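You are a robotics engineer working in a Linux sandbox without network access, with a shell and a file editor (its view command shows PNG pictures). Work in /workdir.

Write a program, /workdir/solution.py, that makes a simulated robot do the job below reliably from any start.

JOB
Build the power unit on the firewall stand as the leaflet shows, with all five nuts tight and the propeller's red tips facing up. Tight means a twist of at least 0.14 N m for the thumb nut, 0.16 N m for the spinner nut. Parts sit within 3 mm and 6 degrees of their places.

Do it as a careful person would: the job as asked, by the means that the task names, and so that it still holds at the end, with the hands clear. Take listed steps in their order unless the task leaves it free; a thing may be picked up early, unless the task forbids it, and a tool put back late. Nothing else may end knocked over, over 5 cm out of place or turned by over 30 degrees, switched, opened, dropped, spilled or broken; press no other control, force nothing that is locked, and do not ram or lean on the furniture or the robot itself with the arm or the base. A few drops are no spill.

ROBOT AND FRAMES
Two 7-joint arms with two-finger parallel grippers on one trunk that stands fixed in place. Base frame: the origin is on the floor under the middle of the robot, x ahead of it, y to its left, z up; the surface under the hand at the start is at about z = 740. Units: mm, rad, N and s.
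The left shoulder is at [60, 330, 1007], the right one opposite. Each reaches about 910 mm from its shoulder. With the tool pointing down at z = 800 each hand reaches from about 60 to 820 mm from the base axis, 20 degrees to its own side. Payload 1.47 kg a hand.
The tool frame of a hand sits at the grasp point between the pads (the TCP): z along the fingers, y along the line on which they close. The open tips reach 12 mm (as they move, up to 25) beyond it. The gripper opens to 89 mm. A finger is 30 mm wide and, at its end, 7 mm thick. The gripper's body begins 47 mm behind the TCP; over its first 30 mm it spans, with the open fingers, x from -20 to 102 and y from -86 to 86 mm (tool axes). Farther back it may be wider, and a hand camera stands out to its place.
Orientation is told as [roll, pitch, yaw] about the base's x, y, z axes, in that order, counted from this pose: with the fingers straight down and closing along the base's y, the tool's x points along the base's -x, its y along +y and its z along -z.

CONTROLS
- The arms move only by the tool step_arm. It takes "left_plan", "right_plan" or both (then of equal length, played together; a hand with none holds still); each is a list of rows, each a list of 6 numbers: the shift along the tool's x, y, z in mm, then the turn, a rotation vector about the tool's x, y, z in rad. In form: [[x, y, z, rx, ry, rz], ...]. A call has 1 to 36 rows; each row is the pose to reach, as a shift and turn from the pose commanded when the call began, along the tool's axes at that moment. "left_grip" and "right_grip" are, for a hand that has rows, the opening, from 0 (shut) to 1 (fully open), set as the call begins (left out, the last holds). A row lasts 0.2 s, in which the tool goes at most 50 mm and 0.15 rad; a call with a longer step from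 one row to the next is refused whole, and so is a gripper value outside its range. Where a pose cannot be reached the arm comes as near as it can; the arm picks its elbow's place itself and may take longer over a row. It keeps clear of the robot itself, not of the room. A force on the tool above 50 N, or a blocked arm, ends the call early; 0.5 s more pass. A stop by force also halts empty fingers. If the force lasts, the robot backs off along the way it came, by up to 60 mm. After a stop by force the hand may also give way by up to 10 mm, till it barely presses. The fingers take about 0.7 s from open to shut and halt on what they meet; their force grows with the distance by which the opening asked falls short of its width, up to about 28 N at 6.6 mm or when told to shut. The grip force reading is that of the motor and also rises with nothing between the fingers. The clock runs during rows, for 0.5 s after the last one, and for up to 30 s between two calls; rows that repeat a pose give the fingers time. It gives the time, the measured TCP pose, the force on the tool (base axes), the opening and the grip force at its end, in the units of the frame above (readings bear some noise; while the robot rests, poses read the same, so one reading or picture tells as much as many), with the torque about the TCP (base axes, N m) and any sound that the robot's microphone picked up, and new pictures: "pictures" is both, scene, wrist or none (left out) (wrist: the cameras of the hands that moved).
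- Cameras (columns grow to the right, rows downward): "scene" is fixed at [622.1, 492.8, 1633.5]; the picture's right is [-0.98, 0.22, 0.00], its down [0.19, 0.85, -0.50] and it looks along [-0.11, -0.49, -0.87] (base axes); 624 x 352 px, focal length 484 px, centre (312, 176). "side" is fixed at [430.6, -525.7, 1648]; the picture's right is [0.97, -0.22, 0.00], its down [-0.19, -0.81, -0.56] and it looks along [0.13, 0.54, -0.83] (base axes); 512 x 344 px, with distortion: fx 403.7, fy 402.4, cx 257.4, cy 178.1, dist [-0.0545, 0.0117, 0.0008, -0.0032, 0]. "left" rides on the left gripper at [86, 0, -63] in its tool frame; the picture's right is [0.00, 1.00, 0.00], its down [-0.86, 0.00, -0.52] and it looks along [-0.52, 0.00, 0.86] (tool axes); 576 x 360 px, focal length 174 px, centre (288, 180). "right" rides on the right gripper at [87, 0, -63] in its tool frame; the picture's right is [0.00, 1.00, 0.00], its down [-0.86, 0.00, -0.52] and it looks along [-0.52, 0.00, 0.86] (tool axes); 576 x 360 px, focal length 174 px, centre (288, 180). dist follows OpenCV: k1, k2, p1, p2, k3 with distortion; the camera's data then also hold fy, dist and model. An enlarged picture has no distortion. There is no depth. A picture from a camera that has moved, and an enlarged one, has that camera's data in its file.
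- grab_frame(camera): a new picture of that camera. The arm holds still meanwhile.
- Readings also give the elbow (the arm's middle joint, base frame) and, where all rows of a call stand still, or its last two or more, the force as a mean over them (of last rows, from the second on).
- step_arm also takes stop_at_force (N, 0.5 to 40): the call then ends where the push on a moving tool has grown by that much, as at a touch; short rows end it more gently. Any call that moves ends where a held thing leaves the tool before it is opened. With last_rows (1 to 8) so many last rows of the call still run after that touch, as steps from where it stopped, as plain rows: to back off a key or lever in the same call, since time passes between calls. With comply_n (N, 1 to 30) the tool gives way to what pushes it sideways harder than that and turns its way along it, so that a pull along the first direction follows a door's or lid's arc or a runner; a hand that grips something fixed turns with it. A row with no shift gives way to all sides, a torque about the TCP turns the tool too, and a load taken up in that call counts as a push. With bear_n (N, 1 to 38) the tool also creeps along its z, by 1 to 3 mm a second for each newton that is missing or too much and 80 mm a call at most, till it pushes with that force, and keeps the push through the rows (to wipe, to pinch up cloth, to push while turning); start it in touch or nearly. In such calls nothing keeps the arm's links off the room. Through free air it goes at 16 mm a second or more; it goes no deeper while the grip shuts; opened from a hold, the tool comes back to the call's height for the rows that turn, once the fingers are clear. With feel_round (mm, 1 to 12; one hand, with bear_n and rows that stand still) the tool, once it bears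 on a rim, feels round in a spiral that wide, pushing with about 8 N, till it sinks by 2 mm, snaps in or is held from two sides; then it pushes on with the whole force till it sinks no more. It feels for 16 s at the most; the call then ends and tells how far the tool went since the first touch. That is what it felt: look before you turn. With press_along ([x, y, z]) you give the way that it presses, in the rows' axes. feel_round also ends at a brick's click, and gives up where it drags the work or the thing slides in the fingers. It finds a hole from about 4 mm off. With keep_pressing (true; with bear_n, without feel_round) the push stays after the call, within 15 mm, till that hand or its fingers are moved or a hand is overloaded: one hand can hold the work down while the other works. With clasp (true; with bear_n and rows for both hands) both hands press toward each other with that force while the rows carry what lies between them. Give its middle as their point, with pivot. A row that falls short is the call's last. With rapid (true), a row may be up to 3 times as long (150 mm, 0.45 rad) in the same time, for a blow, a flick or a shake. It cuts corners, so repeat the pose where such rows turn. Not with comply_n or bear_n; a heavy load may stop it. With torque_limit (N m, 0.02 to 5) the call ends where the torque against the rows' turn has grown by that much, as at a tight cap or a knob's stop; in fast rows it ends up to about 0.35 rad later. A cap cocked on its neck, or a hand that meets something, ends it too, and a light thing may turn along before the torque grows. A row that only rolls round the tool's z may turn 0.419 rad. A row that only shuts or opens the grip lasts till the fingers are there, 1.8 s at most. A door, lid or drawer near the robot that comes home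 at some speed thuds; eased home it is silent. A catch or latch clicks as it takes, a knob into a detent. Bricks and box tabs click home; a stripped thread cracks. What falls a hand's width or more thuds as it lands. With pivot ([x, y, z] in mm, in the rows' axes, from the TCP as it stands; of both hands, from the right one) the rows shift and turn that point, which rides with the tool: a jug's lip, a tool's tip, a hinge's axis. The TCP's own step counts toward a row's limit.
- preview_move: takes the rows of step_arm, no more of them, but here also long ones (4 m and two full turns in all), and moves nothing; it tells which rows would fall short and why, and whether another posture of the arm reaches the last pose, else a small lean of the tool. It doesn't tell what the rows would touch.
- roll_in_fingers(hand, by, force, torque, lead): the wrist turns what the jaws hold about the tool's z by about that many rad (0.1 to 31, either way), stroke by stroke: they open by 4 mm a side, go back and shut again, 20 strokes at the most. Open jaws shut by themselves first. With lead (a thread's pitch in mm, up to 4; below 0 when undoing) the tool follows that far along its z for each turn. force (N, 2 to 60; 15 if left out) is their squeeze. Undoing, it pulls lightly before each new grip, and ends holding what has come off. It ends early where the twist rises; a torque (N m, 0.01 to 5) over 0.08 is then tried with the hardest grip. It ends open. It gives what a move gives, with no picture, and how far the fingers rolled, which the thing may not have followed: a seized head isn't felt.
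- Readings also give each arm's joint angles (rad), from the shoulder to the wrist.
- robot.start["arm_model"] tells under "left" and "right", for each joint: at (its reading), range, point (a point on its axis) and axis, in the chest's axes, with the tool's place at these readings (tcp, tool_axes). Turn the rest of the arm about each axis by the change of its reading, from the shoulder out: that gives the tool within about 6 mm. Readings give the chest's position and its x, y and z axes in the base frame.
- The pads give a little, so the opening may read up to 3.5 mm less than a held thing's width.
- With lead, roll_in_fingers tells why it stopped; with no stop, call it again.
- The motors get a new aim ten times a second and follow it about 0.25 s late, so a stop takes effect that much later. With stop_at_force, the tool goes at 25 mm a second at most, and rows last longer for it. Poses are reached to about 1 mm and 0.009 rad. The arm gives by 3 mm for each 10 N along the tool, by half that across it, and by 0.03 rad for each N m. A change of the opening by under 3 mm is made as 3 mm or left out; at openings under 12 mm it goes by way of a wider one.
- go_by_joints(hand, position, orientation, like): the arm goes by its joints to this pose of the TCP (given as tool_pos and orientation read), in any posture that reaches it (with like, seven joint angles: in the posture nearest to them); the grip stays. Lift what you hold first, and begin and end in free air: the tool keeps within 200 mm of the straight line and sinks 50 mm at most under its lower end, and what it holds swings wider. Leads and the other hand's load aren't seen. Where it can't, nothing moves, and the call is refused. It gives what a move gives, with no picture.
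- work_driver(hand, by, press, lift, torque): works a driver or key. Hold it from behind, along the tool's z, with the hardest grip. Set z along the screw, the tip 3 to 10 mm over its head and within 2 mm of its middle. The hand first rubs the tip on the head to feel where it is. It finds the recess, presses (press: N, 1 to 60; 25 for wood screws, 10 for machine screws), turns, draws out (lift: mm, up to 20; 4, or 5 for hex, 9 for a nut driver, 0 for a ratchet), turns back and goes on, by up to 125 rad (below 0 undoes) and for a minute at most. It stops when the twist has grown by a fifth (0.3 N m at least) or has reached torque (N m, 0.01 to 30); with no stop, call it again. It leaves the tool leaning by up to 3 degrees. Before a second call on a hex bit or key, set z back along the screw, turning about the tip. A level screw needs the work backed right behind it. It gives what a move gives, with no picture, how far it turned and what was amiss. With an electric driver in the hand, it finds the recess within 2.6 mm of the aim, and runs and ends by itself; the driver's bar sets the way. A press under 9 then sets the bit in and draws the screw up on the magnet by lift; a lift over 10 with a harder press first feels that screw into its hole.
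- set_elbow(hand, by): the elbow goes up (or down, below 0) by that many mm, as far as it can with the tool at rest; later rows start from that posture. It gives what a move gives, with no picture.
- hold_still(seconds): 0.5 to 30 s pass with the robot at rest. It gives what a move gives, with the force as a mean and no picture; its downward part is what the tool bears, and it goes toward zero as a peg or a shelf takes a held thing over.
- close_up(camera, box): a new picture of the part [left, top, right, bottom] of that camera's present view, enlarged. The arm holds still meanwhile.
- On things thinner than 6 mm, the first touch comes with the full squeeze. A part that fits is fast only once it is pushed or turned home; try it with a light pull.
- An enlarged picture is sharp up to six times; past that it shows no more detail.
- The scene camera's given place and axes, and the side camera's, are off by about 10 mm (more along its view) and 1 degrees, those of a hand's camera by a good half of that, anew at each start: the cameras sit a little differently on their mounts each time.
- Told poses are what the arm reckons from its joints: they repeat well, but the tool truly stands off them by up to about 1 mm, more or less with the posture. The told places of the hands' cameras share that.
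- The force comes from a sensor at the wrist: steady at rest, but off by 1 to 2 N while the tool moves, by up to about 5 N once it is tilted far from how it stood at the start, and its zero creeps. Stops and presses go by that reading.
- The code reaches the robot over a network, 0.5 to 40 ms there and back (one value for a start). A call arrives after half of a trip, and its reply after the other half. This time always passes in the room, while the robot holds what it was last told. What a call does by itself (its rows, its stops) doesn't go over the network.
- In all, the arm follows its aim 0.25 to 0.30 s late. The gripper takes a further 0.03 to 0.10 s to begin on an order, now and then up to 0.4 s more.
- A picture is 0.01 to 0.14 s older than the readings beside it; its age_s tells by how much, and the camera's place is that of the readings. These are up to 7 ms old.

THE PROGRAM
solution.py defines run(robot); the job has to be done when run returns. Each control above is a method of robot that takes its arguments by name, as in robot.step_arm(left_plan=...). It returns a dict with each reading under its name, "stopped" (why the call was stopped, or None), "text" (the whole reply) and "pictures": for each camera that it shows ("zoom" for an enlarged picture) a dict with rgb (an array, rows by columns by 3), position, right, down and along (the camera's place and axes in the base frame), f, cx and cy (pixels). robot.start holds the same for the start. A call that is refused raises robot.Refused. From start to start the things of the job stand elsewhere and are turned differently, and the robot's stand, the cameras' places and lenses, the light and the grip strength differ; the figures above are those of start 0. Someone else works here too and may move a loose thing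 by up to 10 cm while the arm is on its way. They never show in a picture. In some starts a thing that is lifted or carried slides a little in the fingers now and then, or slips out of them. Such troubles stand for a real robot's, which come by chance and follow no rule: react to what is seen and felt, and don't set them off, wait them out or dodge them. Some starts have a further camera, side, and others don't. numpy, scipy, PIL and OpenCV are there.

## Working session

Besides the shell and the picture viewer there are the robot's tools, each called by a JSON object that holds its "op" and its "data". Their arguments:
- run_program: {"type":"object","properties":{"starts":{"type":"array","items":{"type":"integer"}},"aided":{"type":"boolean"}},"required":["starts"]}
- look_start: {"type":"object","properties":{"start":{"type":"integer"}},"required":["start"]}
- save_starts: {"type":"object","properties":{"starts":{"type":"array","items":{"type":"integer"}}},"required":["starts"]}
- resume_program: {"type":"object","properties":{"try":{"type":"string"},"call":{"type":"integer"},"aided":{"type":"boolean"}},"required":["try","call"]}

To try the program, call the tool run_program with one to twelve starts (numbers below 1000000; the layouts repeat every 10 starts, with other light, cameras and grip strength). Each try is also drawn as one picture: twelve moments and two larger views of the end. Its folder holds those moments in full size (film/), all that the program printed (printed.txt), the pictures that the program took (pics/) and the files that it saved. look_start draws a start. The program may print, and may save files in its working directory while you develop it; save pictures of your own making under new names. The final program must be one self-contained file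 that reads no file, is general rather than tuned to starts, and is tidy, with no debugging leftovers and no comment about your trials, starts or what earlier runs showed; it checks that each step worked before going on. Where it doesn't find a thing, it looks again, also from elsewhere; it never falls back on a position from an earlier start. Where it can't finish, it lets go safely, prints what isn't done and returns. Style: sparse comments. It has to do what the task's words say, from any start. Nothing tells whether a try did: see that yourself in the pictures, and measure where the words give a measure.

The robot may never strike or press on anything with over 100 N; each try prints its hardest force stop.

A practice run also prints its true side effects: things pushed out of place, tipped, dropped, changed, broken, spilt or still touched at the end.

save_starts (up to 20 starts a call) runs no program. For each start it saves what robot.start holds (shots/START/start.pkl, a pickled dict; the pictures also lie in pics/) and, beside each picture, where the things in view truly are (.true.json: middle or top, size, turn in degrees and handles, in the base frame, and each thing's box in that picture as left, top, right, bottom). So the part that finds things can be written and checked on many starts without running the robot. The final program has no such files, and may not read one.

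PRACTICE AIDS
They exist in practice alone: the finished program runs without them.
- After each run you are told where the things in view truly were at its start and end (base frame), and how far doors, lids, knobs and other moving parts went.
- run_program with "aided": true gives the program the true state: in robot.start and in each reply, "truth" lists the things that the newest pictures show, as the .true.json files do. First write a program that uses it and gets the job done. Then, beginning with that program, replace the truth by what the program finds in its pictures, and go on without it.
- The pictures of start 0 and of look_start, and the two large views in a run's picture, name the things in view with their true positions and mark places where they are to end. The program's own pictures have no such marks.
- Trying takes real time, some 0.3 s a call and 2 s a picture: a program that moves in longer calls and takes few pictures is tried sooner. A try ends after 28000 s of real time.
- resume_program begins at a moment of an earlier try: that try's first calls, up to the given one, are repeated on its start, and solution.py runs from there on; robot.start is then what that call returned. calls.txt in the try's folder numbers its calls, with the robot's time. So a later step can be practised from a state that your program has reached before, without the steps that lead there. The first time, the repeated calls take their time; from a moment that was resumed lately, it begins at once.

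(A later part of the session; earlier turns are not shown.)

{"op": "run_program", "data": {"starts": [0], "aided": true}}

```text
start 0: the program ran to its end; ended at 0 s after 8 calls; force stops 0; side effects: none; picture: runs/002_start0/film.png
truly, at the start (base frame, mm): speed controller middle [534.0, 211.0, 747.0], turned 26.0 degrees; standoff middle [447.0, -150.0, 752.0], turned 146.0 degrees; standoff middle [589.0, -212.0, 752.0], turned 147.0 degrees; standoff middle [475.0, 168.0, 752.0], turned 7.0 degrees; standoff middle [431.0, -51.0, 752.0], turned -56.0 degrees; outrunner motor middle [747.0, -180.0, 786.0], turned -107.0 degrees; round cowl middle [697.0, 182.0, 784.0], turned 29.0 degrees; propeller driver middle [740.0, -323.0, 745.0], turned 77.0 degrees; wooden propeller middle [630.0, -275.0, 768.0], turned -90.0 degrees; propeller washer middle [501.0, -96.0, 758.0], turned -90.0 degrees; thumb nut middle [443.0, -110.0, 746.0], turned 97.0 degrees; thumb nut middle [549.0, 129.0, 749.0], turned 2.0 degrees; thumb nut middle [361.0, -31.0, 746.0], turned -170.0 degrees; thumb nut middle [392.0, 131.0, 746.0], turned 23.0 degrees; spinner nut middle [623.0, -164.0, 752.0], turned 12.0 degrees; peg board middle [525.0, 0.0, 749.0], turned -90.0 degrees
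truly, at the end (base frame, mm): speed controller middle [534.0, 211.0, 747.0], turned 26.0 degrees; standoff middle [447.0, -150.0, 752.0], turned 146.0 degrees; standoff middle [589.0, -212.0, 752.0], turned 147.0 degrees; standoff middle [475.0, 168.0, 752.0], turned 7.0 degrees; standoff middle [431.0, -51.0, 752.0], turned -56.0 degrees; outrunner motor middle [747.0, -180.0, 786.0], turned -107.0 degrees; round cowl middle [697.0, 182.0, 784.0], turned 29.0 degrees; propeller driver middle [740.0, -323.0, 745.0], turned 77.0 degrees; wooden propeller middle [630.0, -275.0, 768.0], turned -90.0 degrees; propeller washer middle [501.0, -96.0, 758.0], turned -90.0 degrees; thumb nut middle [443.0, -110.0, 746.0], turned 97.0 degrees; thumb nut middle [549.0, 129.0, 749.0], turned 2.0 degrees; thumb nut middle [361.0, -31.0, 746.0], turned -170.0 degrees; thumb nut middle [392.0, 131.0, 746.0], turned 23.0 degrees; spinner nut middle [623.0, -164.0, 752.0], turned 12.0 degrees; peg board middle [525.0, 0.0, 749.0], turned -90.0 degrees
eft_ft_torque', 'left_opening', 'left_grip_force', 'left_joint angles', 'left_elbow', 'right_tool_pos', 'right_orientation', 'right_force', 'right_ft_torque', 'right_opening', 'right_grip_force', 'right_joint angles', 'right_elbow', 'chest position', 'chest axes', 'truth', 'pictures', 'arm_model'])
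{'position': array([ 622.1,  492.8, 1633.5]), 'right': array([-0.9761,  0.2171,  0.    ]), 'down': array([ 0.1882,  0.8462, -0.4985]), 'along': array([-0.1082, -0.4866, -0.8669]), 'f': 1134.7, 'cx': 732.2, 'cy': 413.0, 'age_s': 0.107, 'rgb': (352, 624, 3)}
{'position': array([ 622.1,  492.8, 1633.5]), 'right': array([-0.9761,  0.2171,  0.    ]), 'down': array([ 0.1882,  0.8462, -0.4985]), 'along': array([-0.1082, -0.4866, -0.8669]), 'f': 945.6, 'cx': 610.1, 'cy': 109.5, 'age_s': 0.117, 'rgb': (352, 624, 3)}
{'position': array([ 430.6, -525.7, 1648. ]), 'right': array([ 0.9745, -0.2245,  0.    ]), 'down': array([-0.1862, -0.8084, -0.5584]), 'along': array([ 0.1254,  0.5441, -0.8296]), 'f': 1102.5, 'cx': -211.9, 'cy': 491.7, 'age_s': 0.108, 'rgb': (346, 512, 3)}
{'position': array([ 430.6, -525.7, 1648. ]), 'right': array([ 0.9745, -0.2245,  0.    ]), 'down': array([-0.1862, -0.8084, -0.5584]), 'along': array([ 0.1254,  0.5441, -0.8296]), 'f': 1041.6, 'cx': -183.1, 'cy': 208.1, 'age_s': 0.118, 'rgb': (346, 512, 3)}
{'position': array([ 622.1,  492.8, 1633.5]), 'right': array([-0.9761,  0.2171,  0.    ]), 'down': array([ 0.1882,  0.8462, -0.4985]), 'along': array([-0.1082, -0.4866, -0.8669]), 'f': 1547.4, 'cx': 494.4, 'cy': 371.2, 'age_s': 0.09, 'rgb': (352, 624, 3)}
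{'position': array([ 622.1,  492.8, 1633.5]), 'right': array([-0.9761,  0.2171,  0.    ]), 'down': array([ 0.1882,  0.8462, -0.4985]), 'along': array([-0.1082, -0.4866, -0.8669]), 'f': 1588.1, 'cx': 499.2, 'cy': 130.0, 'age_s': 0.11, 'rgb': (352, 624, 3)}
{'position': array([ 622.1,  492.8, 1633.5]), 'right': array([-0.9761,  0.2171,  0.    ]), 'down': array([ 0.1882,  0.8462, -0.4985]), 'along': array([-0.1082, -0.4866, -0.8669]), 'f': 1311.9, 'cx': 385.3, 'cy': -85.8, 'age_s': 0.087, 'rgb': (352, 624, 3)}
{'position': array([ 430.6, -525.7, 1648. ]), 'right': array([ 0.9745, -0.2245,  0.    ]), 'down': array([-0.1862, -0.8084, -0.5584]), 'along': array([ 0.1254,  0.5441, -0.8296]), 'f': 762.1, 'cx': 144.8, 'cy': 72.9, 'age_s': 0.111, 'rgb': (346, 512, 3)}
1.89 times; it has an f, cx and cy of its own
dict_keys(['stopped', 'text', '1.89 times; it has an f, cx and cy of its own', 'truth', 'pictures'])
```

```bash
cd /workdir; ls -R runs/002_start0; cat runs/002_start0/calls.txt; cat > mont.py <<'E'
import sys,cv2,numpy as np
def mont(files,out,cols=2,scale=1.0):
    ims=[cv2.imread(f) if isinstance(f,str) else f for f in files]
    ims=[cv2.resize(i,None,fx=scale,fy=scale,interpolation=cv2.INTER_CUBIC if scale>1 else cv2.INTER_AREA) for i in ims]
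    h=max(i.shape[0] for i in ims); w=max(i.shape[1] for i in ims)
    rows=(len(ims)+cols-1)//cols
    M=np.zeros((rows*h,cols*w,3),np.uint8)
    for k,i in enumerate(ims):
        r,c=divmod(k,cols); M[r*h:r*h+i.shape[0],c*w:c*w+i.shape[1]]=i
        if isinstance(files[k],str): cv2.putText(M,files[k].split('/')[-1][:-4],(c*w+3,r*h+14),0,0.45,(0,255,255),1)
    cv2.imwrite(out,M)
if __name__=='__main__':
    mont(sys.argv[4:],sys.argv[1],int(sys.argv[2]),float(sys.argv[3]))
E
python3 mont.py /tmp/a.png 2 1.5 $(ls runs/002_start0/pics/*zoom*.png | head -4); python3 mont.py /tmp/b.png 2 1.5 $(ls runs/002_start0/pics/*zoom*.png | tail -4)
```

```text
runs/002_start0:
calls.txt
film
film.png
pics
printed.txt
solution.py

runs/002_start0/film:
00_0s.png
01_0s.png
02_0s.png
03_0s.png
04_0s.png
05_0s.png
06_0s.png
07_0s.png
08_0s.png
09_0s.png
10_0s.png
11_0s.png

runs/002_start0/pics:
000_left.json
000_left.png
000_right.json
000_right.png
000_scene.json
000_scene.png
000_side.json
000_side.png
001_zoom.json
001_zoom.png
002_zoom.json
002_zoom.png
003_zoom.json
003_zoom.png
004_zoom.json
004_zoom.png
005_zoom.json
005_zoom.png
006_zoom.json
006_zoom.png
007_zoom.json
007_zoom.png
008_zoom.json
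008_zoom.png
1 0.1 s close_up
2 0.1 s close_up
3 0.1 s close_up
4 0.1 s close_up
5 0.1 s close_up
6 0.1 s close_up
7 0.1 s close_up
8 0.2 s close_up
```

View /tmp/a.png

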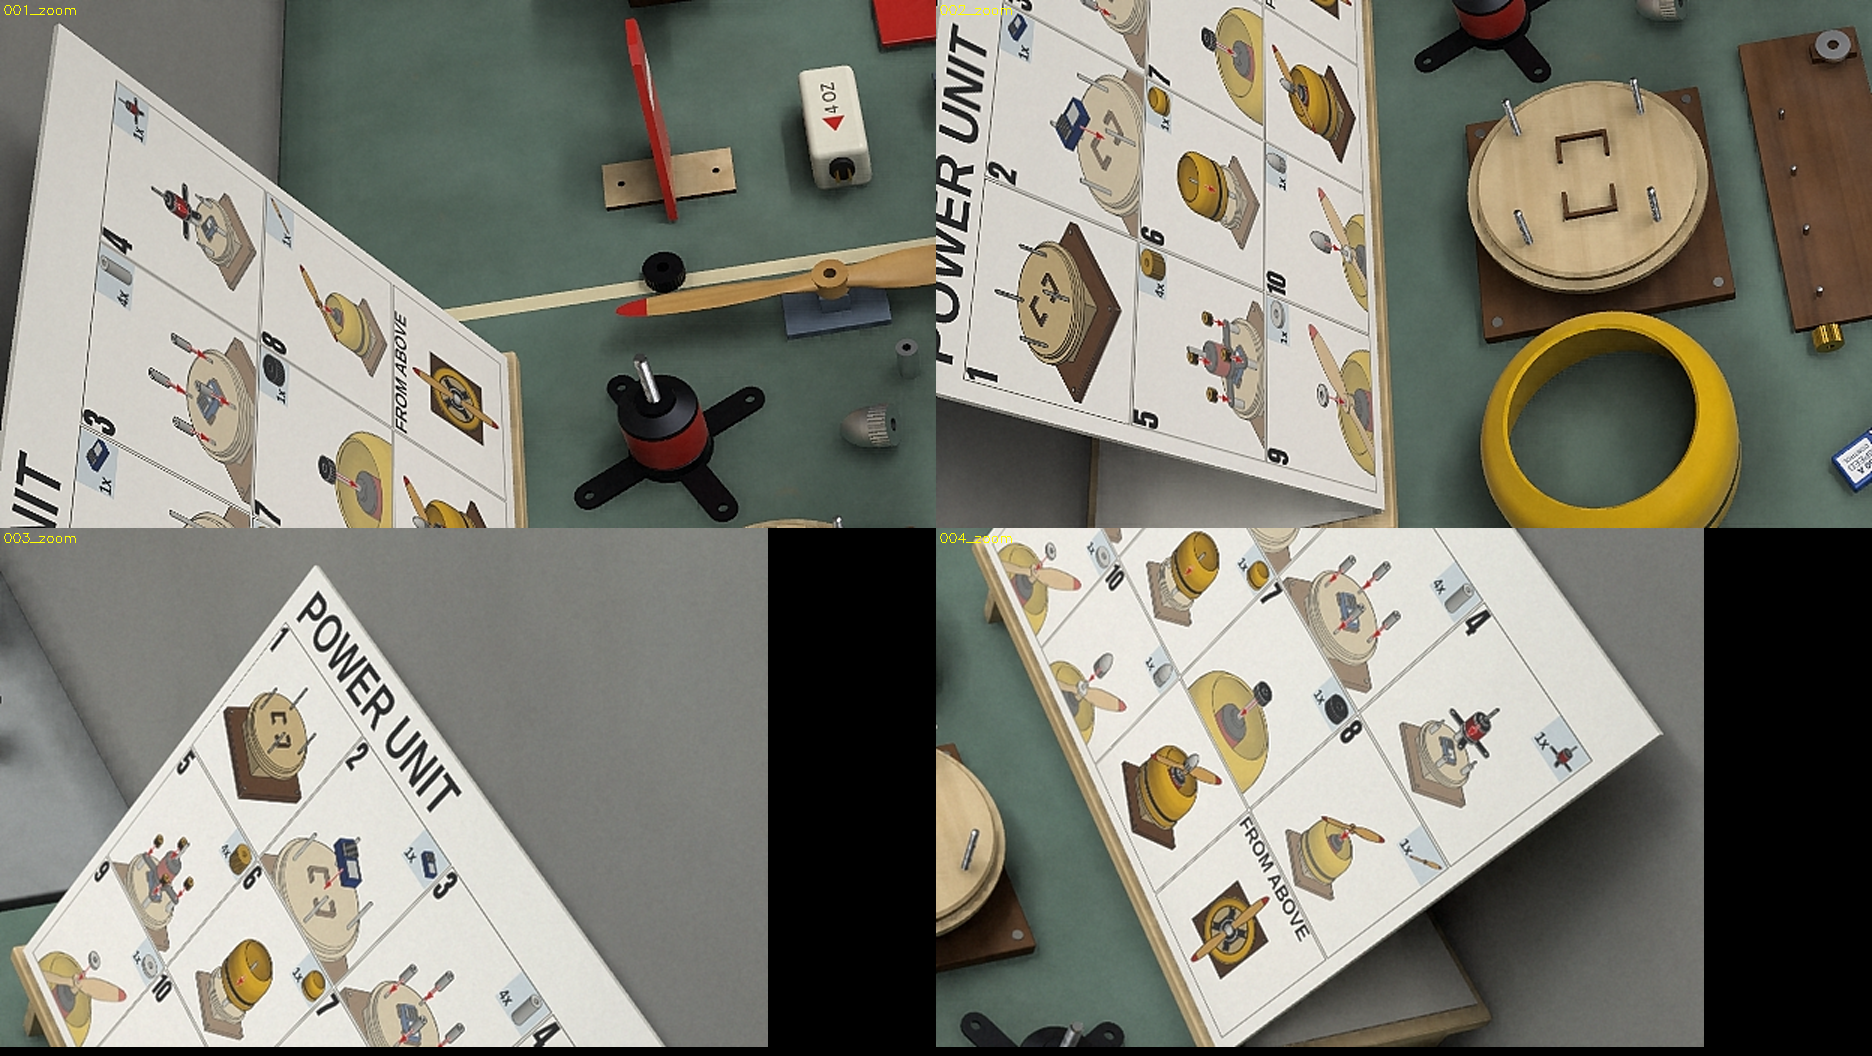

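View /tmp/b.png

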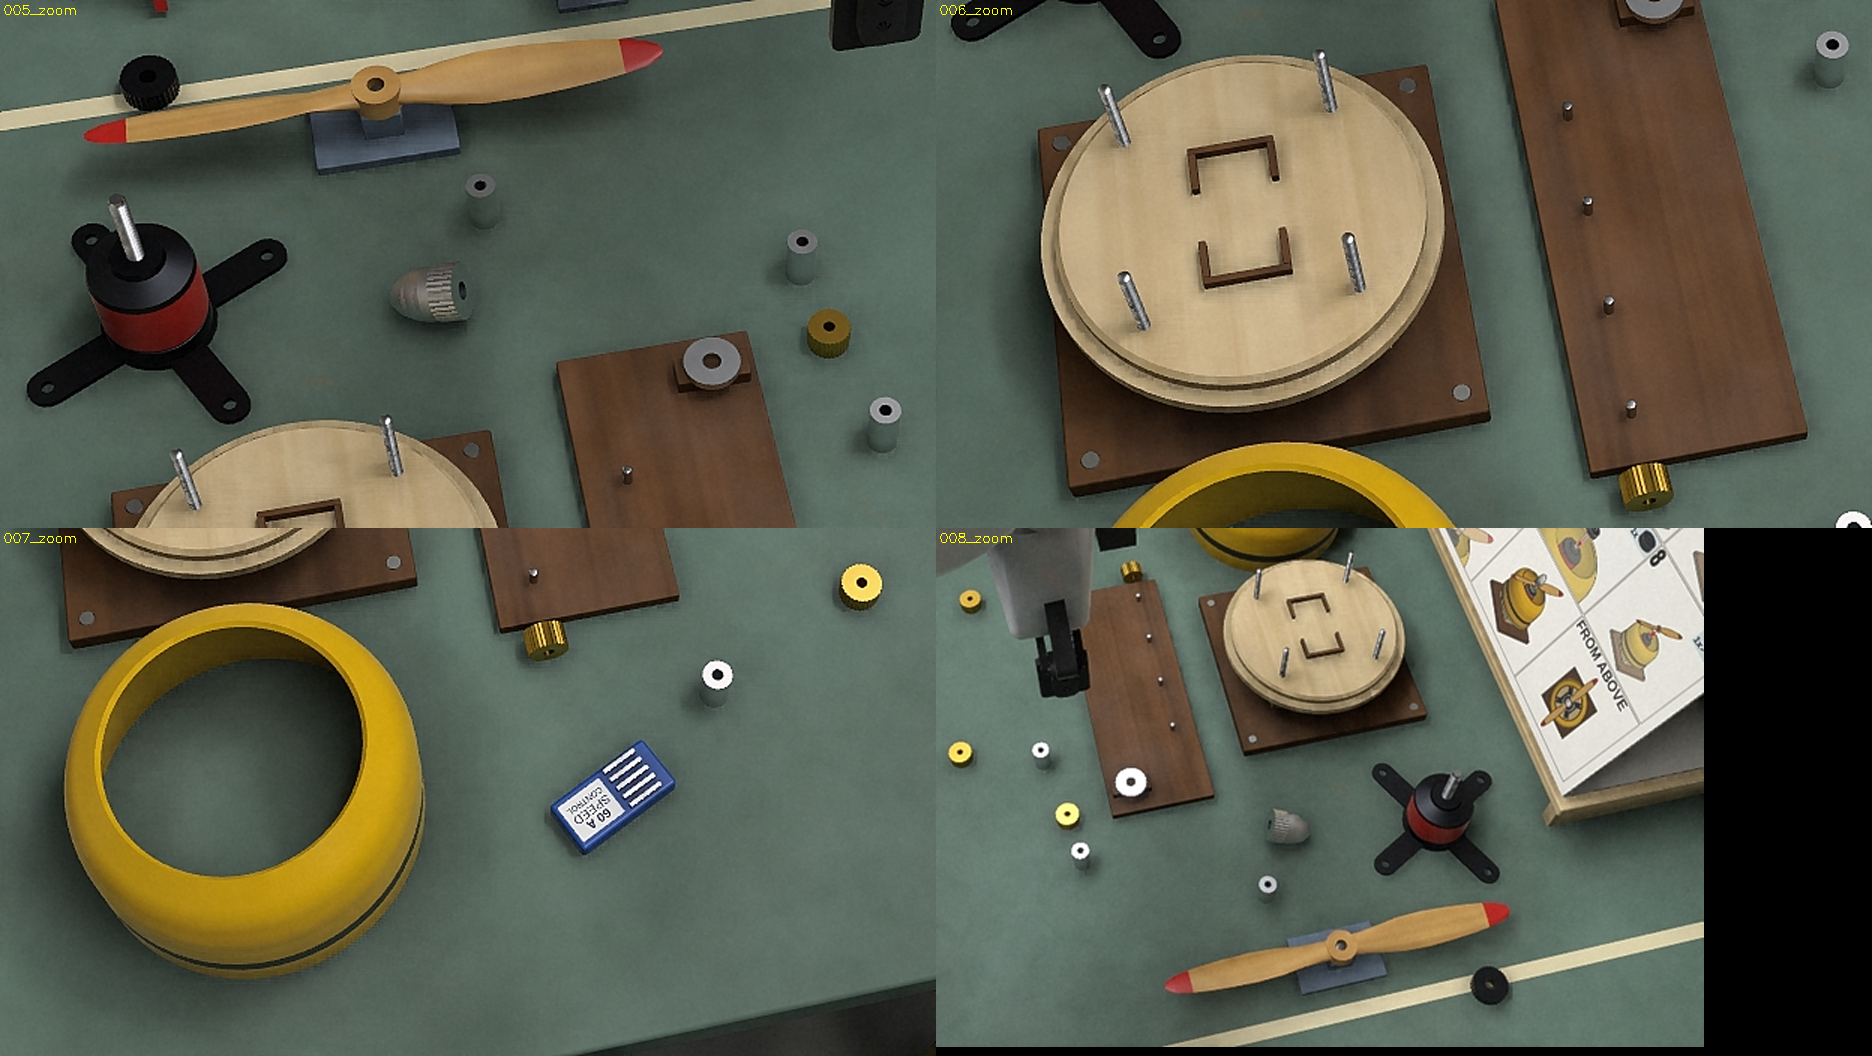

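View /workdir/runs/002_start0/film.png

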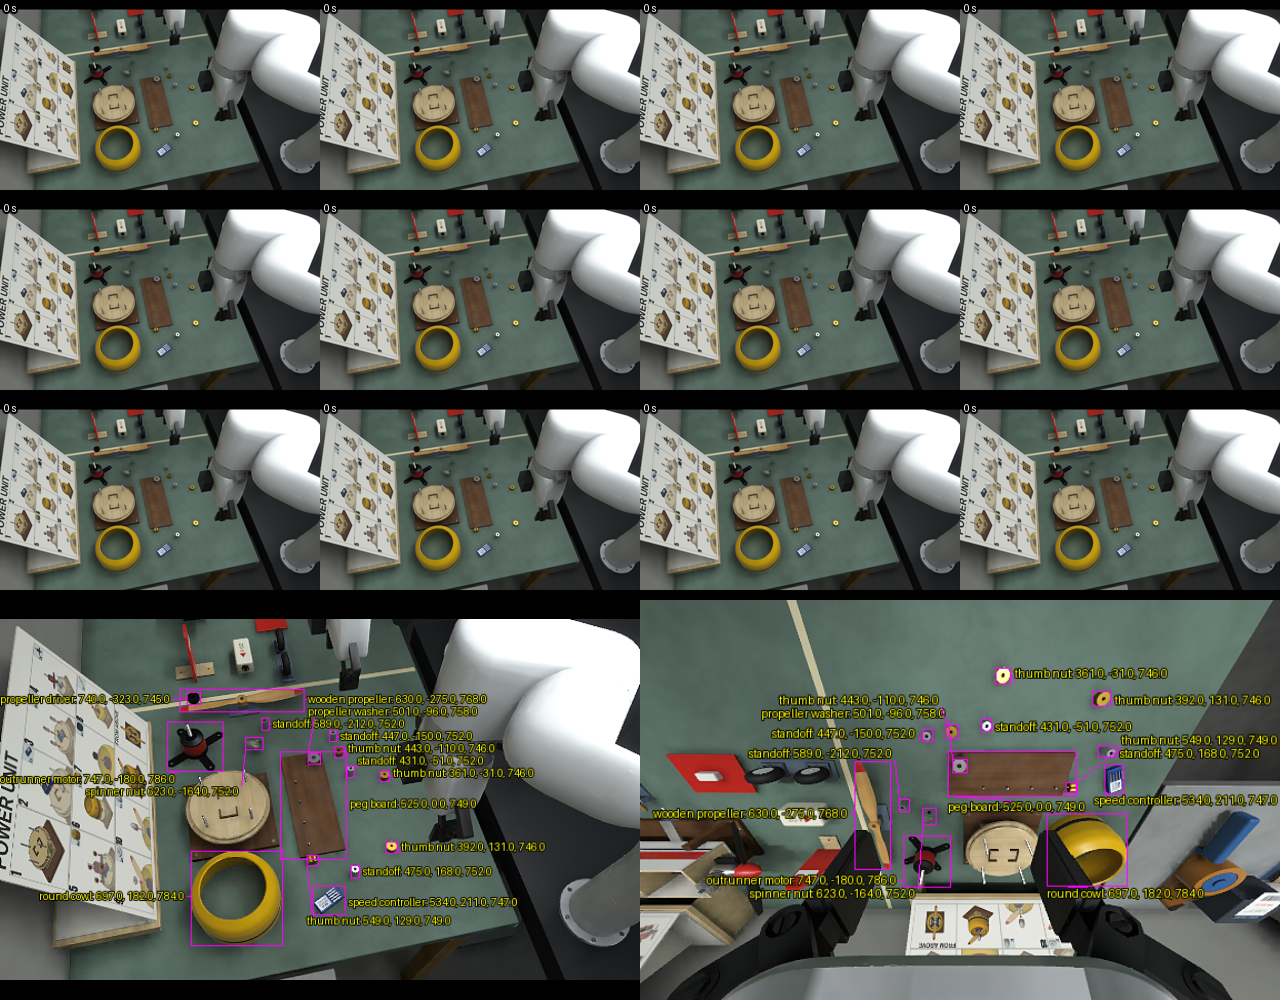

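```bash
cd /workdir; python3 mont.py /tmp/a.png 3 1 $(for i in 0 1 2 3 4 5 6 7 8 9 10 11; do echo shots/$i/pics/000_scene.png; done);  python3 mont.py /tmp/b.png 3 1 $(for i in 0 1 2 3 4 5 6 7 8 9 10 11; do echo shots/$i/pics/000_right.png; done); python3 -c "
import pickle,numpy as np
for i in range(20):
    s=pickle.load(open(f'shots/{i}/start.pkl','rb'))
    print(i,s['left_tool_pos'],s['left_orientation'],s['right_tool_pos'],s['right_orientation'],s['chest position'],[ (c,p['rgb'].shape[:2],p['f'],list(p['position'])) for c,p in s['pictures'].items() if c in('scene',)], s['pictures']['right']['f'],s['pictures']['left']['f'], 'side' in s['pictures'])
" | sed 's/np.float64//g'
```

```text
0 [410.4, 213.6, 1084.6] [0.002, 0.0, 0.0] [452.3, -97.6, 1026.6] [0.0, -0.002, 0.002] [0.0, -0.0, 1007.1] [('scene', (352, 624), 483.6, [(622.1), (492.8), (1633.5)])] 173.7 173.7 True
1 [410.9, 212.8, 1080.3] [0.0, 0.0, 0.002] [426.4, -179.0, 1056.2] [0.0, -0.002, 0.002] [-0.0, 0.0, 1007.0] [('scene', (352, 624), 399.1, [(396.2), (-670.5), (1512.3)])] 173.7 173.7 True
2 [330.7, 209.2, 1119.9] [0.0, 0.0, 0.0] [367.0, -136.1, 1103.4] [0.0, 0.002, 0.0] [-0.0, 0.0, 1007.1] [('scene', (352, 624), 412.5, [(432.8), (-680.5), (1421.0)])] 173.7 173.7 True
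3 [433.1, 163.0, 1023.0] [0.0, 0.0, 0.002] [428.4, -176.1, 1056.2] [0.002, 0.0, -0.001] [0.0, -0.0, 1006.9] [('scene', (352, 624), 420.4, [(301.1), (-644.4), (1541.6)])] 173.7 173.7 True
4 [414.0, 207.6, 1042.3] [0.0, -0.002, 0.0] [442.3, -135.8, 1045.6] [0.0, 0.0, 0.0] [-0.0, 0.0, 1007.0] [('scene', (352, 624), 395.4, [(158.4), (-604.8), (1445.7)])] 173.7 173.7 True
5 [407.0, 220.5, 1098.6] [0.0, 0.002, 0.0] [368.9, -131.2, 1106.7] [0.0, 0.0, 0.0] [0.0, -0.1, 1007.0] [('scene', (352, 624), 397.3, [(180.1), (-655.2), (1369.0)])] 173.7 173.7 True
6 [398.0, 236.3, 1039.1] [0.0, 0.0, 0.0] [445.3, -123.7, 1032.2] [0.002, 0.002, -0.002] [0.1, -0.1, 1007.0] [('scene', (352, 624), 404.3, [(465.3), (-655.8), (1454.2)])] 173.7 173.7 True
7 [406.7, 220.2, 1082.7] [0.0, 0.0, 0.0] [370.7, -127.3, 1105.2] [0.0, 0.0, 0.0] [0.0, 0.0, 1007.0] [('scene', (352, 624), 425.9, [(434.4), (-740.3), (1457.9)])] 173.7 173.7 True
8 [349.0, 178.5, 1117.1] [0.0, 0.0, 0.001] [369.5, -127.1, 1109.9] [-0.001, 0.0, 0.002] [-0.0, -0.1, 1006.8] [('scene', (352, 624), 412.5, [(374.9), (-584.9), (1611.7)])] 173.7 173.7 True
9 [446.8, 120.0, 1041.9] [0.0, 0.0, 0.0] [378.9, -264.5, 1091.9] [0.0, 0.0, 0.002] [-0.0, -0.1, 1007.0] [('scene', (352, 624), 449.1, [(276.0), (-827.1), (1435.0)])] 173.7 173.7 True
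10 [387.4, 252.8, 1125.7] [0.002, -0.002, 0.002] [376.6, -106.3, 1094.7] [0.0, 0.004, 0.0] [0.0, 0.1, 1007.3] [('scene', (352, 624), 461.7, [(296.0), (-706.9), (1432.7)])] 173.7 173.7 True
11 [397.7, 236.7, 1112.3] [0.0, 0.0, 0.0] [369.2, -130.6, 1124.4] [0.0, 0.0, 0.0] [0.0, -0.1, 1007.1] [('scene', (352, 624), 388.4, [(263.1), (-548.2), (1588.0)])] 173.7 173.7 True
12 [422.0, 189.9, 1063.7] [0.0, 0.0, 0.0] [382.7, -83.3, 1083.8] [0.0, 0.0, 0.0] [0.1, 0.0, 1006.8] [('scene', (352, 624), 419.4, [(320.3), (-691.4), (1363.9)])] 173.7 173.7 True
13 [418.5, 197.5, 1086.1] [0.0, 0.0, 0.0] [408.2, -218.2, 1052.3] [0.002, -0.003, 0.0] [-0.0, -0.1, 1007.0] [('scene', (352, 624), 477.3, [(853.5), (-706.7), (1910.7)])] 173.7 173.7 True
14 [420.4, 194.5, 1043.4] [-0.002, 0.0, 0.0] [430.2, -170.8, 1055.6] [0.0, 0.0, 0.0] [0.1, -0.1, 1007.0] [('scene', (352, 624), 483.6, [(254.5), (-834.1), (1786.3)])] 173.7 173.7 True
15 [360.7, 152.5, 1084.1] [0.0, 0.0, 0.0] [354.3, -166.3, 1121.6] [0.0, 0.0, 0.0] [-0.1, 0.0, 1007.0] [('scene', (352, 624), 483.6, [(285.5), (877.5), (1580.8)])] 173.7 173.7 True
16 [406.3, 221.1, 1090.7] [0.004, 0.005, 0.0] [370.9, -125.8, 1084.3] [0.0, 0.0, 0.0] [-0.0, 0.0, 1007.0] [('scene', (352, 624), 388.6, [(452.0), (-550.6), (1566.1)])] 173.7 173.7 True
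17 [426.2, 181.0, 1078.3] [0.0, 0.0, 0.002] [425.2, -182.3, 1063.0] [0.002, 0.0, 0.0] [0.2, -0.2, 1007.1] [('scene', (352, 624), 432.9, [(268.8), (-711.4), (1450.0)])] 173.7 173.7 True
18 [365.9, 139.5, 1116.8] [0.0, 0.0, 0.0] [427.5, -176.7, 1039.4] [-0.004, 0.002, 0.0] [0.0, -0.1, 1006.9] [('scene', (352, 624), 413.3, [(399.4), (619.1), (1412.6)])] 173.7 173.7 True
19 [443.6, 131.9, 1042.8] [0.0, 0.0, 0.002] [364.5, -285.3, 1099.2] [0.002, 0.0, 0.0] [0.1, 0.0, 1007.0] [('scene', (352, 624), 434.0, [(377.7), (-903.8), (1377.0)])] 173.7 173.7 True
```

View /tmp/a.png

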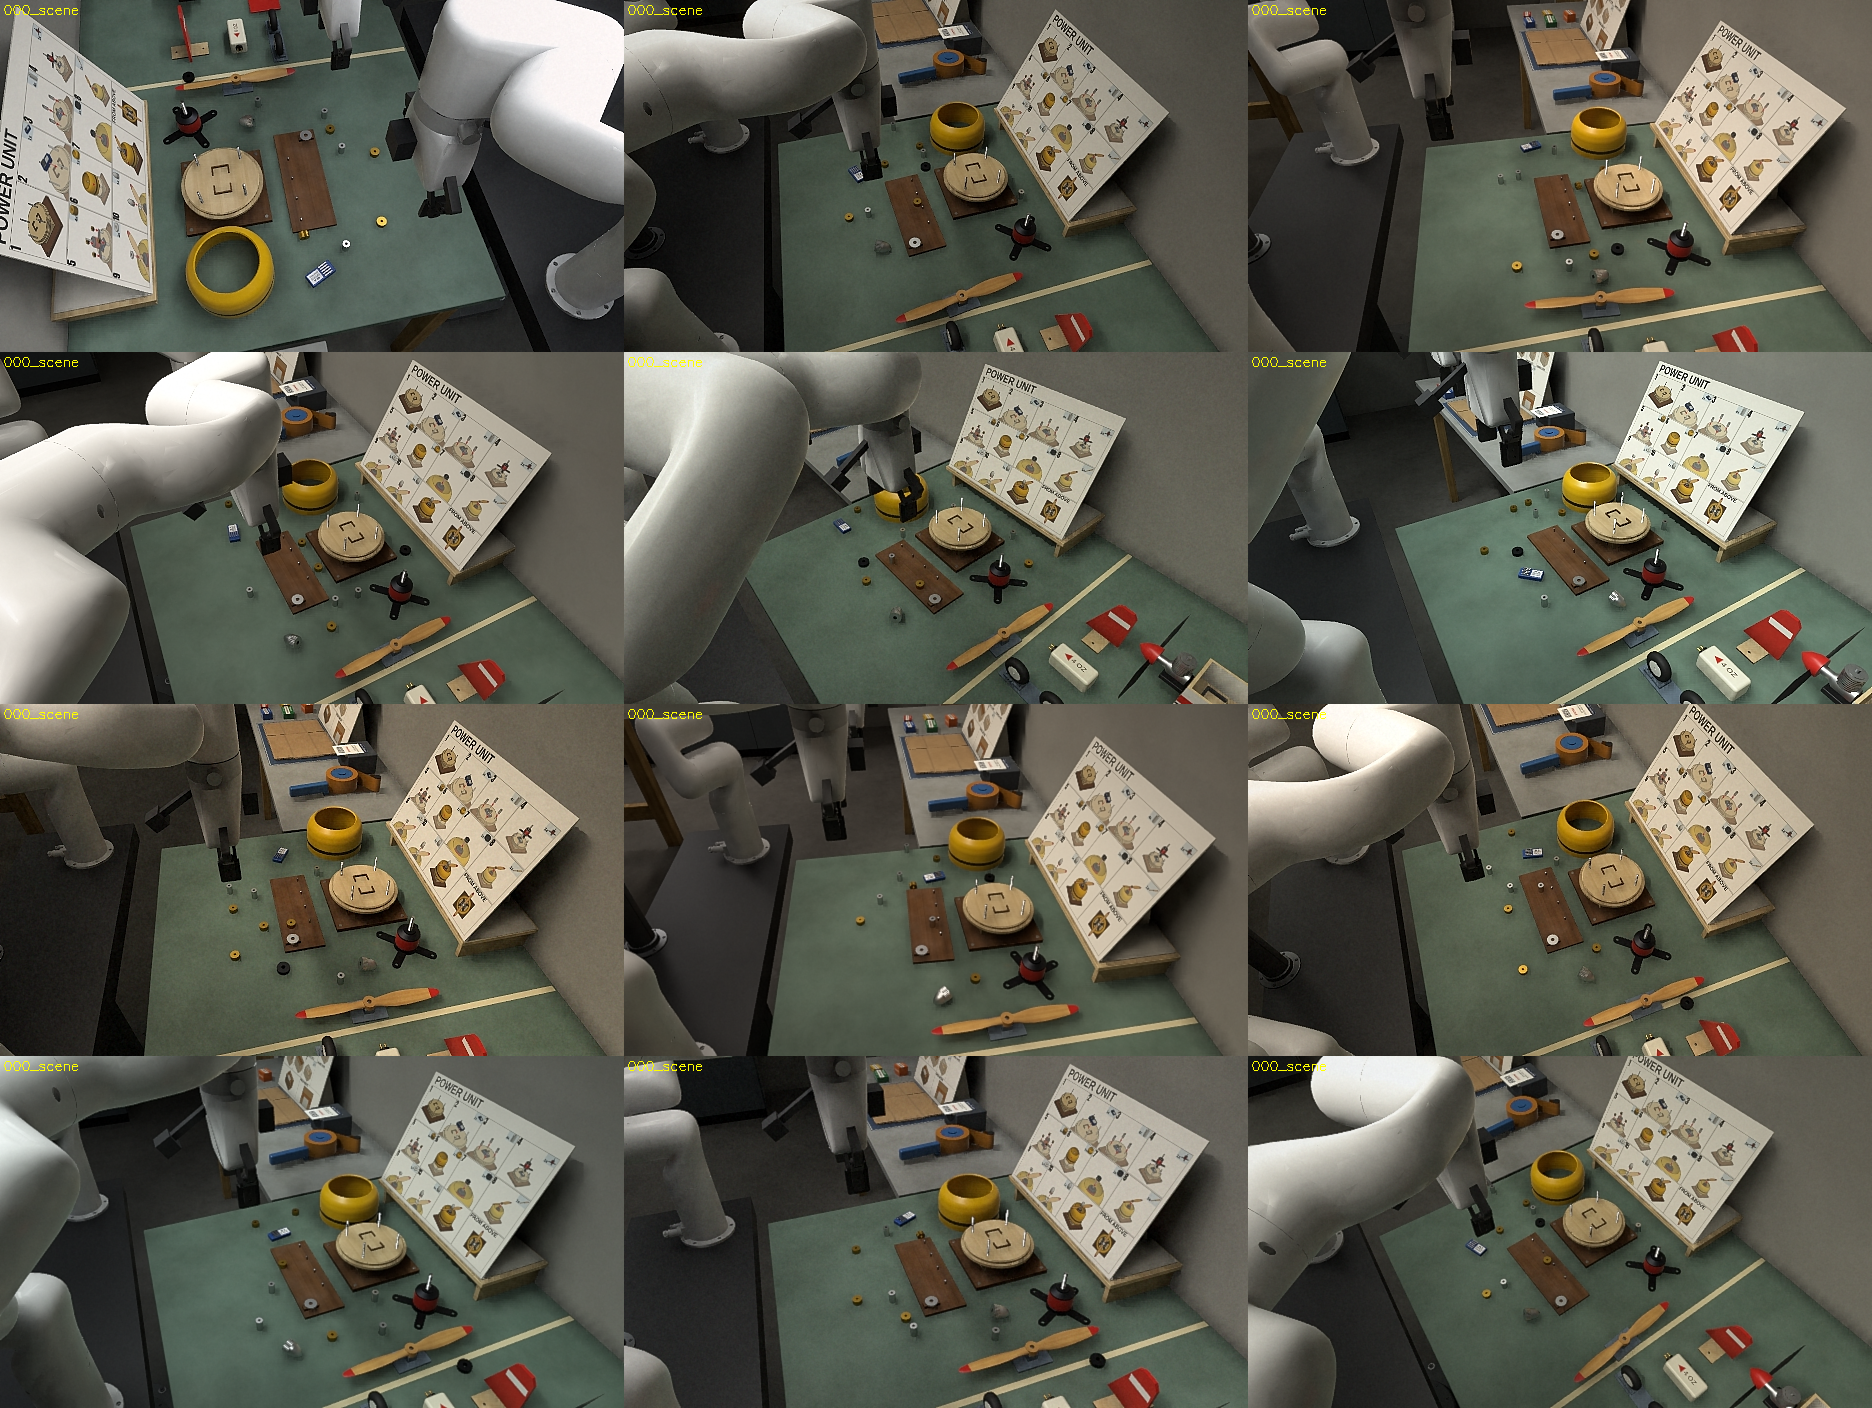

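View /tmp/b.png

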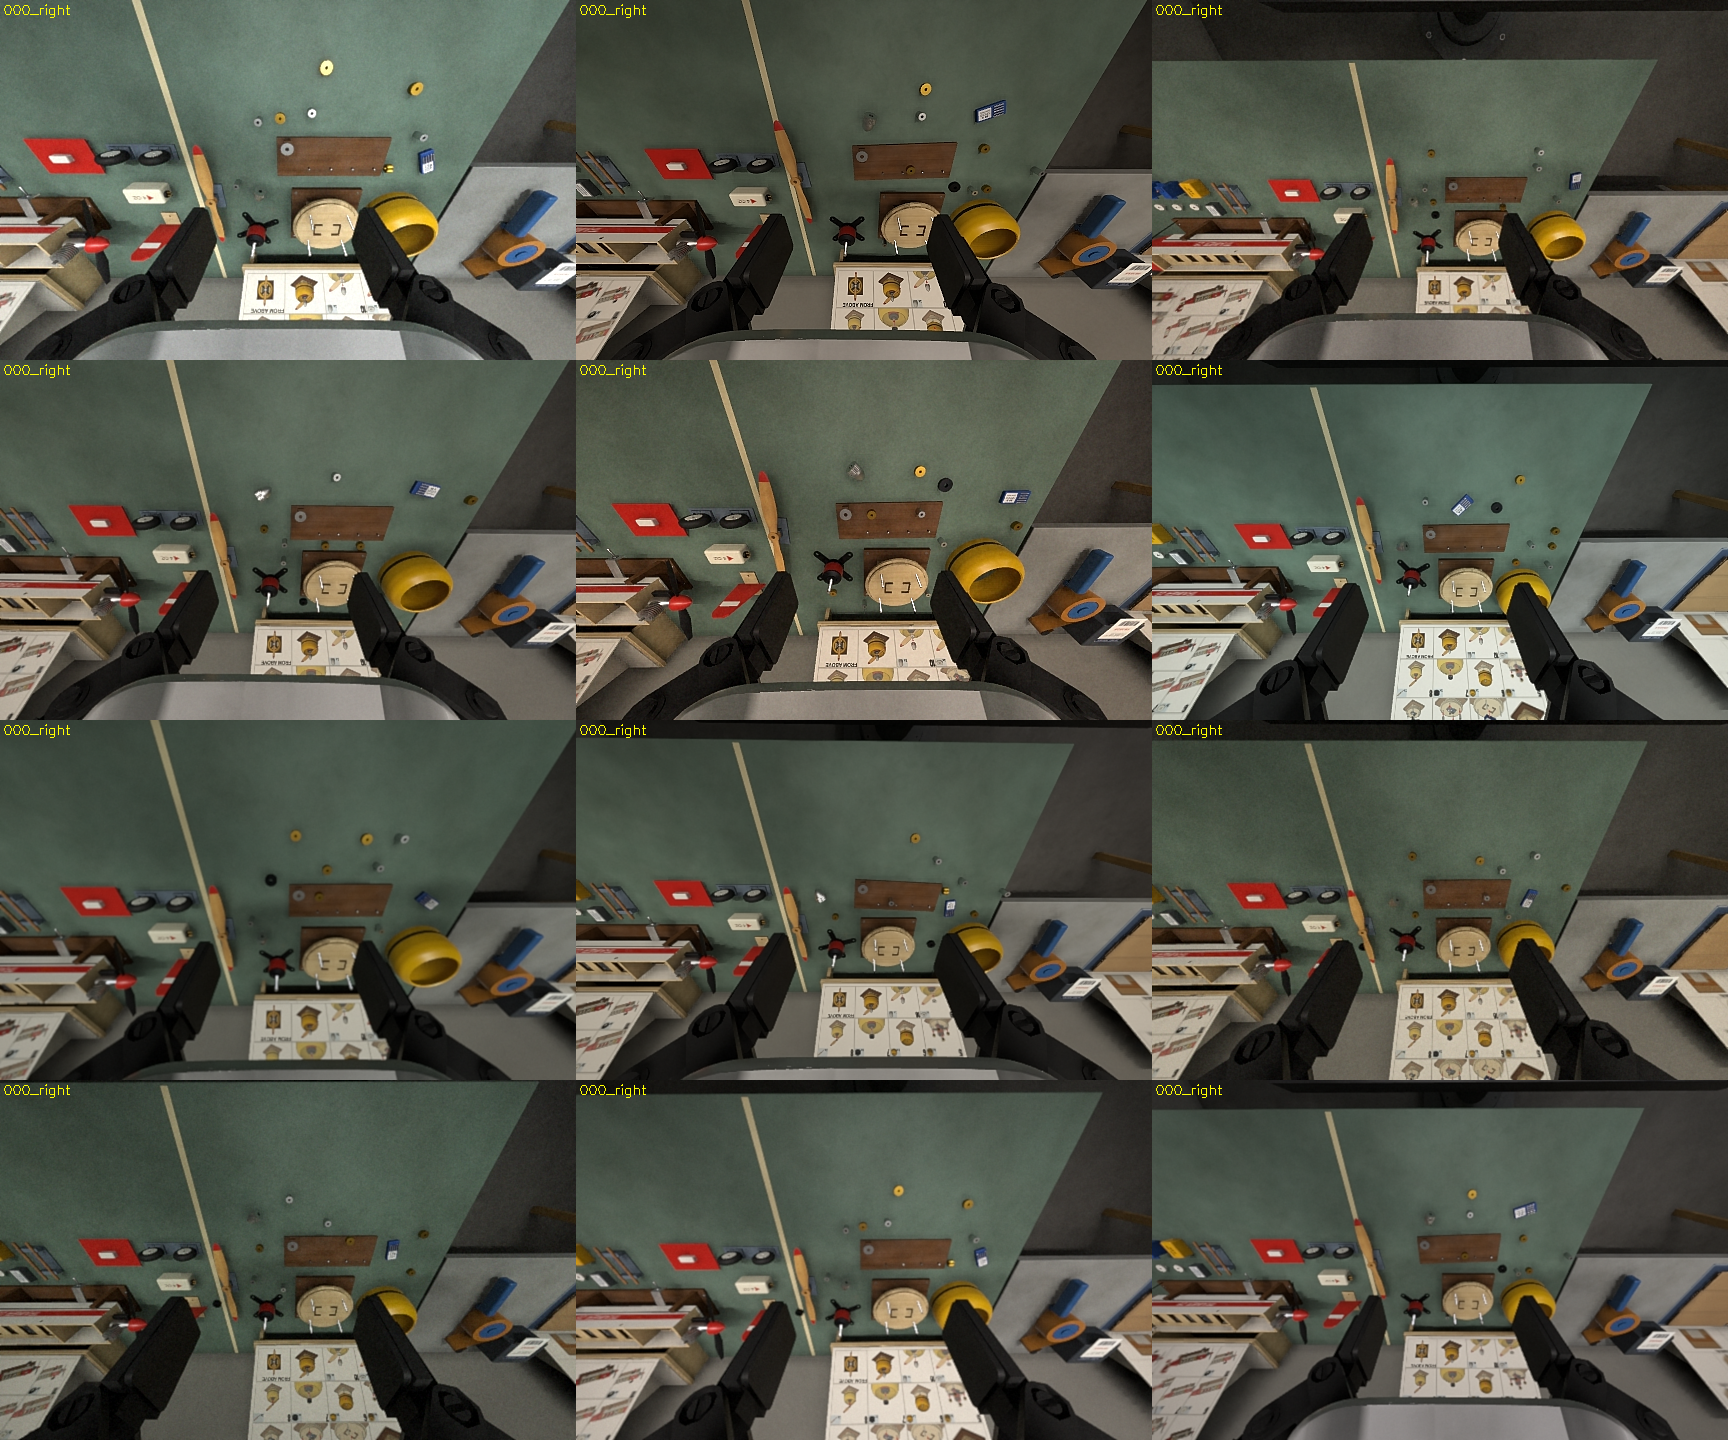

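```bash
cd /workdir; cat > solution.py <<'E'
import numpy as np, cv2
def run(robot):
    # leaflet corners in scene picture of start 4
    quad=np.float32([[360,17],[501,65],[437,190],[323,115]])
    H=cv2.getPerspectiveTransform(np.float32([[0,0],[4,0],[4,3.4],[0,3.4]]),quad)
    out=np.zeros((1700,2000,3),np.float32); W=np.zeros((1700,2000),np.float32)
    S=np.diag([1/500,1/500,1])
    p0=robot.start['pictures']['scene']
    for cx in (350,400,450,490):
        for cy in (40,80,120,160):
            r=robot.close_up(camera='scene',box=[cx-52,cy-29,cx+52,cy+29])
            z=r['pictures']['zoom']; k=z['f']/p0['f']
            A=np.array([[k,0,z['cx']-k*p0['cx']],[0,k,z['cy']-k*p0['cy']],[0,0,1]])
            M=A@H@S
            w=np.zeros(z['rgb'].shape[:2],np.float32); w[5:-5,5:-5]=1
            w=cv2.warpPerspective(w,M,(2000,1700),flags=cv2.WARP_INVERSE_MAP|1)
            out+=cv2.warpPerspective(z['rgb'].astype(np.float32),M,(2000,1700),flags=cv2.WARP_INVERSE_MAP|2)*w[...,None]; W+=w
    out/=np.maximum(W,1e-3)[...,None]
    cv2.imwrite('leaflet.png',np.clip(out[...,::-1]*1.15,0,255).astype(np.uint8))
E
```

```text
(no output)
```

{"op": "run_program", "data": {"starts": [4]}}

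```text
start 4: the program ran to its end; ended at 2 s after 16 calls; force stops 0; side effects: none; picture: runs/003_start4/film.png
truly, at the start (base frame, mm): speed controller middle [472.0, 192.0, 747.0], turned -89.0 degrees; standoff middle [501.0, -12.0, 760.0], turned 141.0 degrees; standoff middle [582.0, 57.0, 752.0], turned 75.0 degrees; standoff middle [756.0, 53.0, 752.0], turned 86.0 degrees; standoff middle [806.0, -132.0, 752.0], turned 67.0 degrees; outrunner motor middle [668.0, -216.0, 786.0], turned 178.0 degrees; round cowl middle [657.0, 167.0, 784.0], turned -96.0 degrees; propeller driver middle [447.0, 35.0, 745.0], turned 65.0 degrees; wooden propeller middle [555.0, -339.0, 768.0], turned -96.0 degrees; propeller washer middle [507.0, -174.0, 758.0], turned -89.0 degrees; thumb nut middle [508.0, -117.0, 754.0], turned 37.0 degrees; thumb nut middle [541.0, 227.0, 746.0], turned -176.0 degrees; thumb nut middle [419.0, -23.0, 746.0], turned 178.0 degrees; thumb nut middle [763.0, -227.0, 746.0], turned 79.0 degrees; spinner nut middle [422.0, -147.0, 752.0], turned 74.0 degrees; peg board middle [529.0, -78.0, 749.0], turned -89.0 degrees
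truly, at the end (base frame, mm): speed controller middle [472.0, 192.0, 747.0], turned -89.0 degrees; standoff middle [501.0, -12.0, 760.0], turned 141.0 degrees; standoff middle [582.0, 57.0, 752.0], turned 75.0 degrees; standoff middle [756.0, 53.0, 752.0], turned 86.0 degrees; standoff middle [806.0, -132.0, 752.0], turned 67.0 degrees; outrunner motor middle [668.0, -216.0, 786.0], turned 178.0 degrees; round cowl middle [657.0, 167.0, 784.0], turned -96.0 degrees; propeller driver middle [447.0, 35.0, 745.0], turned 65.0 degrees; wooden propeller middle [555.0, -339.0, 768.0], turned -96.0 degrees; propeller washer middle [507.0, -174.0, 758.0], turned -89.0 degrees; thumb nut middle [508.0, -117.0, 754.0], turned 37.0 degrees; thumb nut middle [541.0, 227.0, 746.0], turned -176.0 degrees; thumb nut middle [419.0, -23.0, 746.0], turned 178.0 degrees; thumb nut middle [763.0, -227.0, 746.0], turned 79.0 degrees; spinner nut middle [422.0, -147.0, 752.0], turned 74.0 degrees; peg board middle [529.0, -78.0, 749.0], turned -89.0 degrees
```

```bash
cd /workdir; ls runs runs/*start4
```

```text
runs:
002_start0
003_start4

runs/003_start4:
calls.txt
film
film.png
leaflet.png
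pics
printed.txt
solution.py
```

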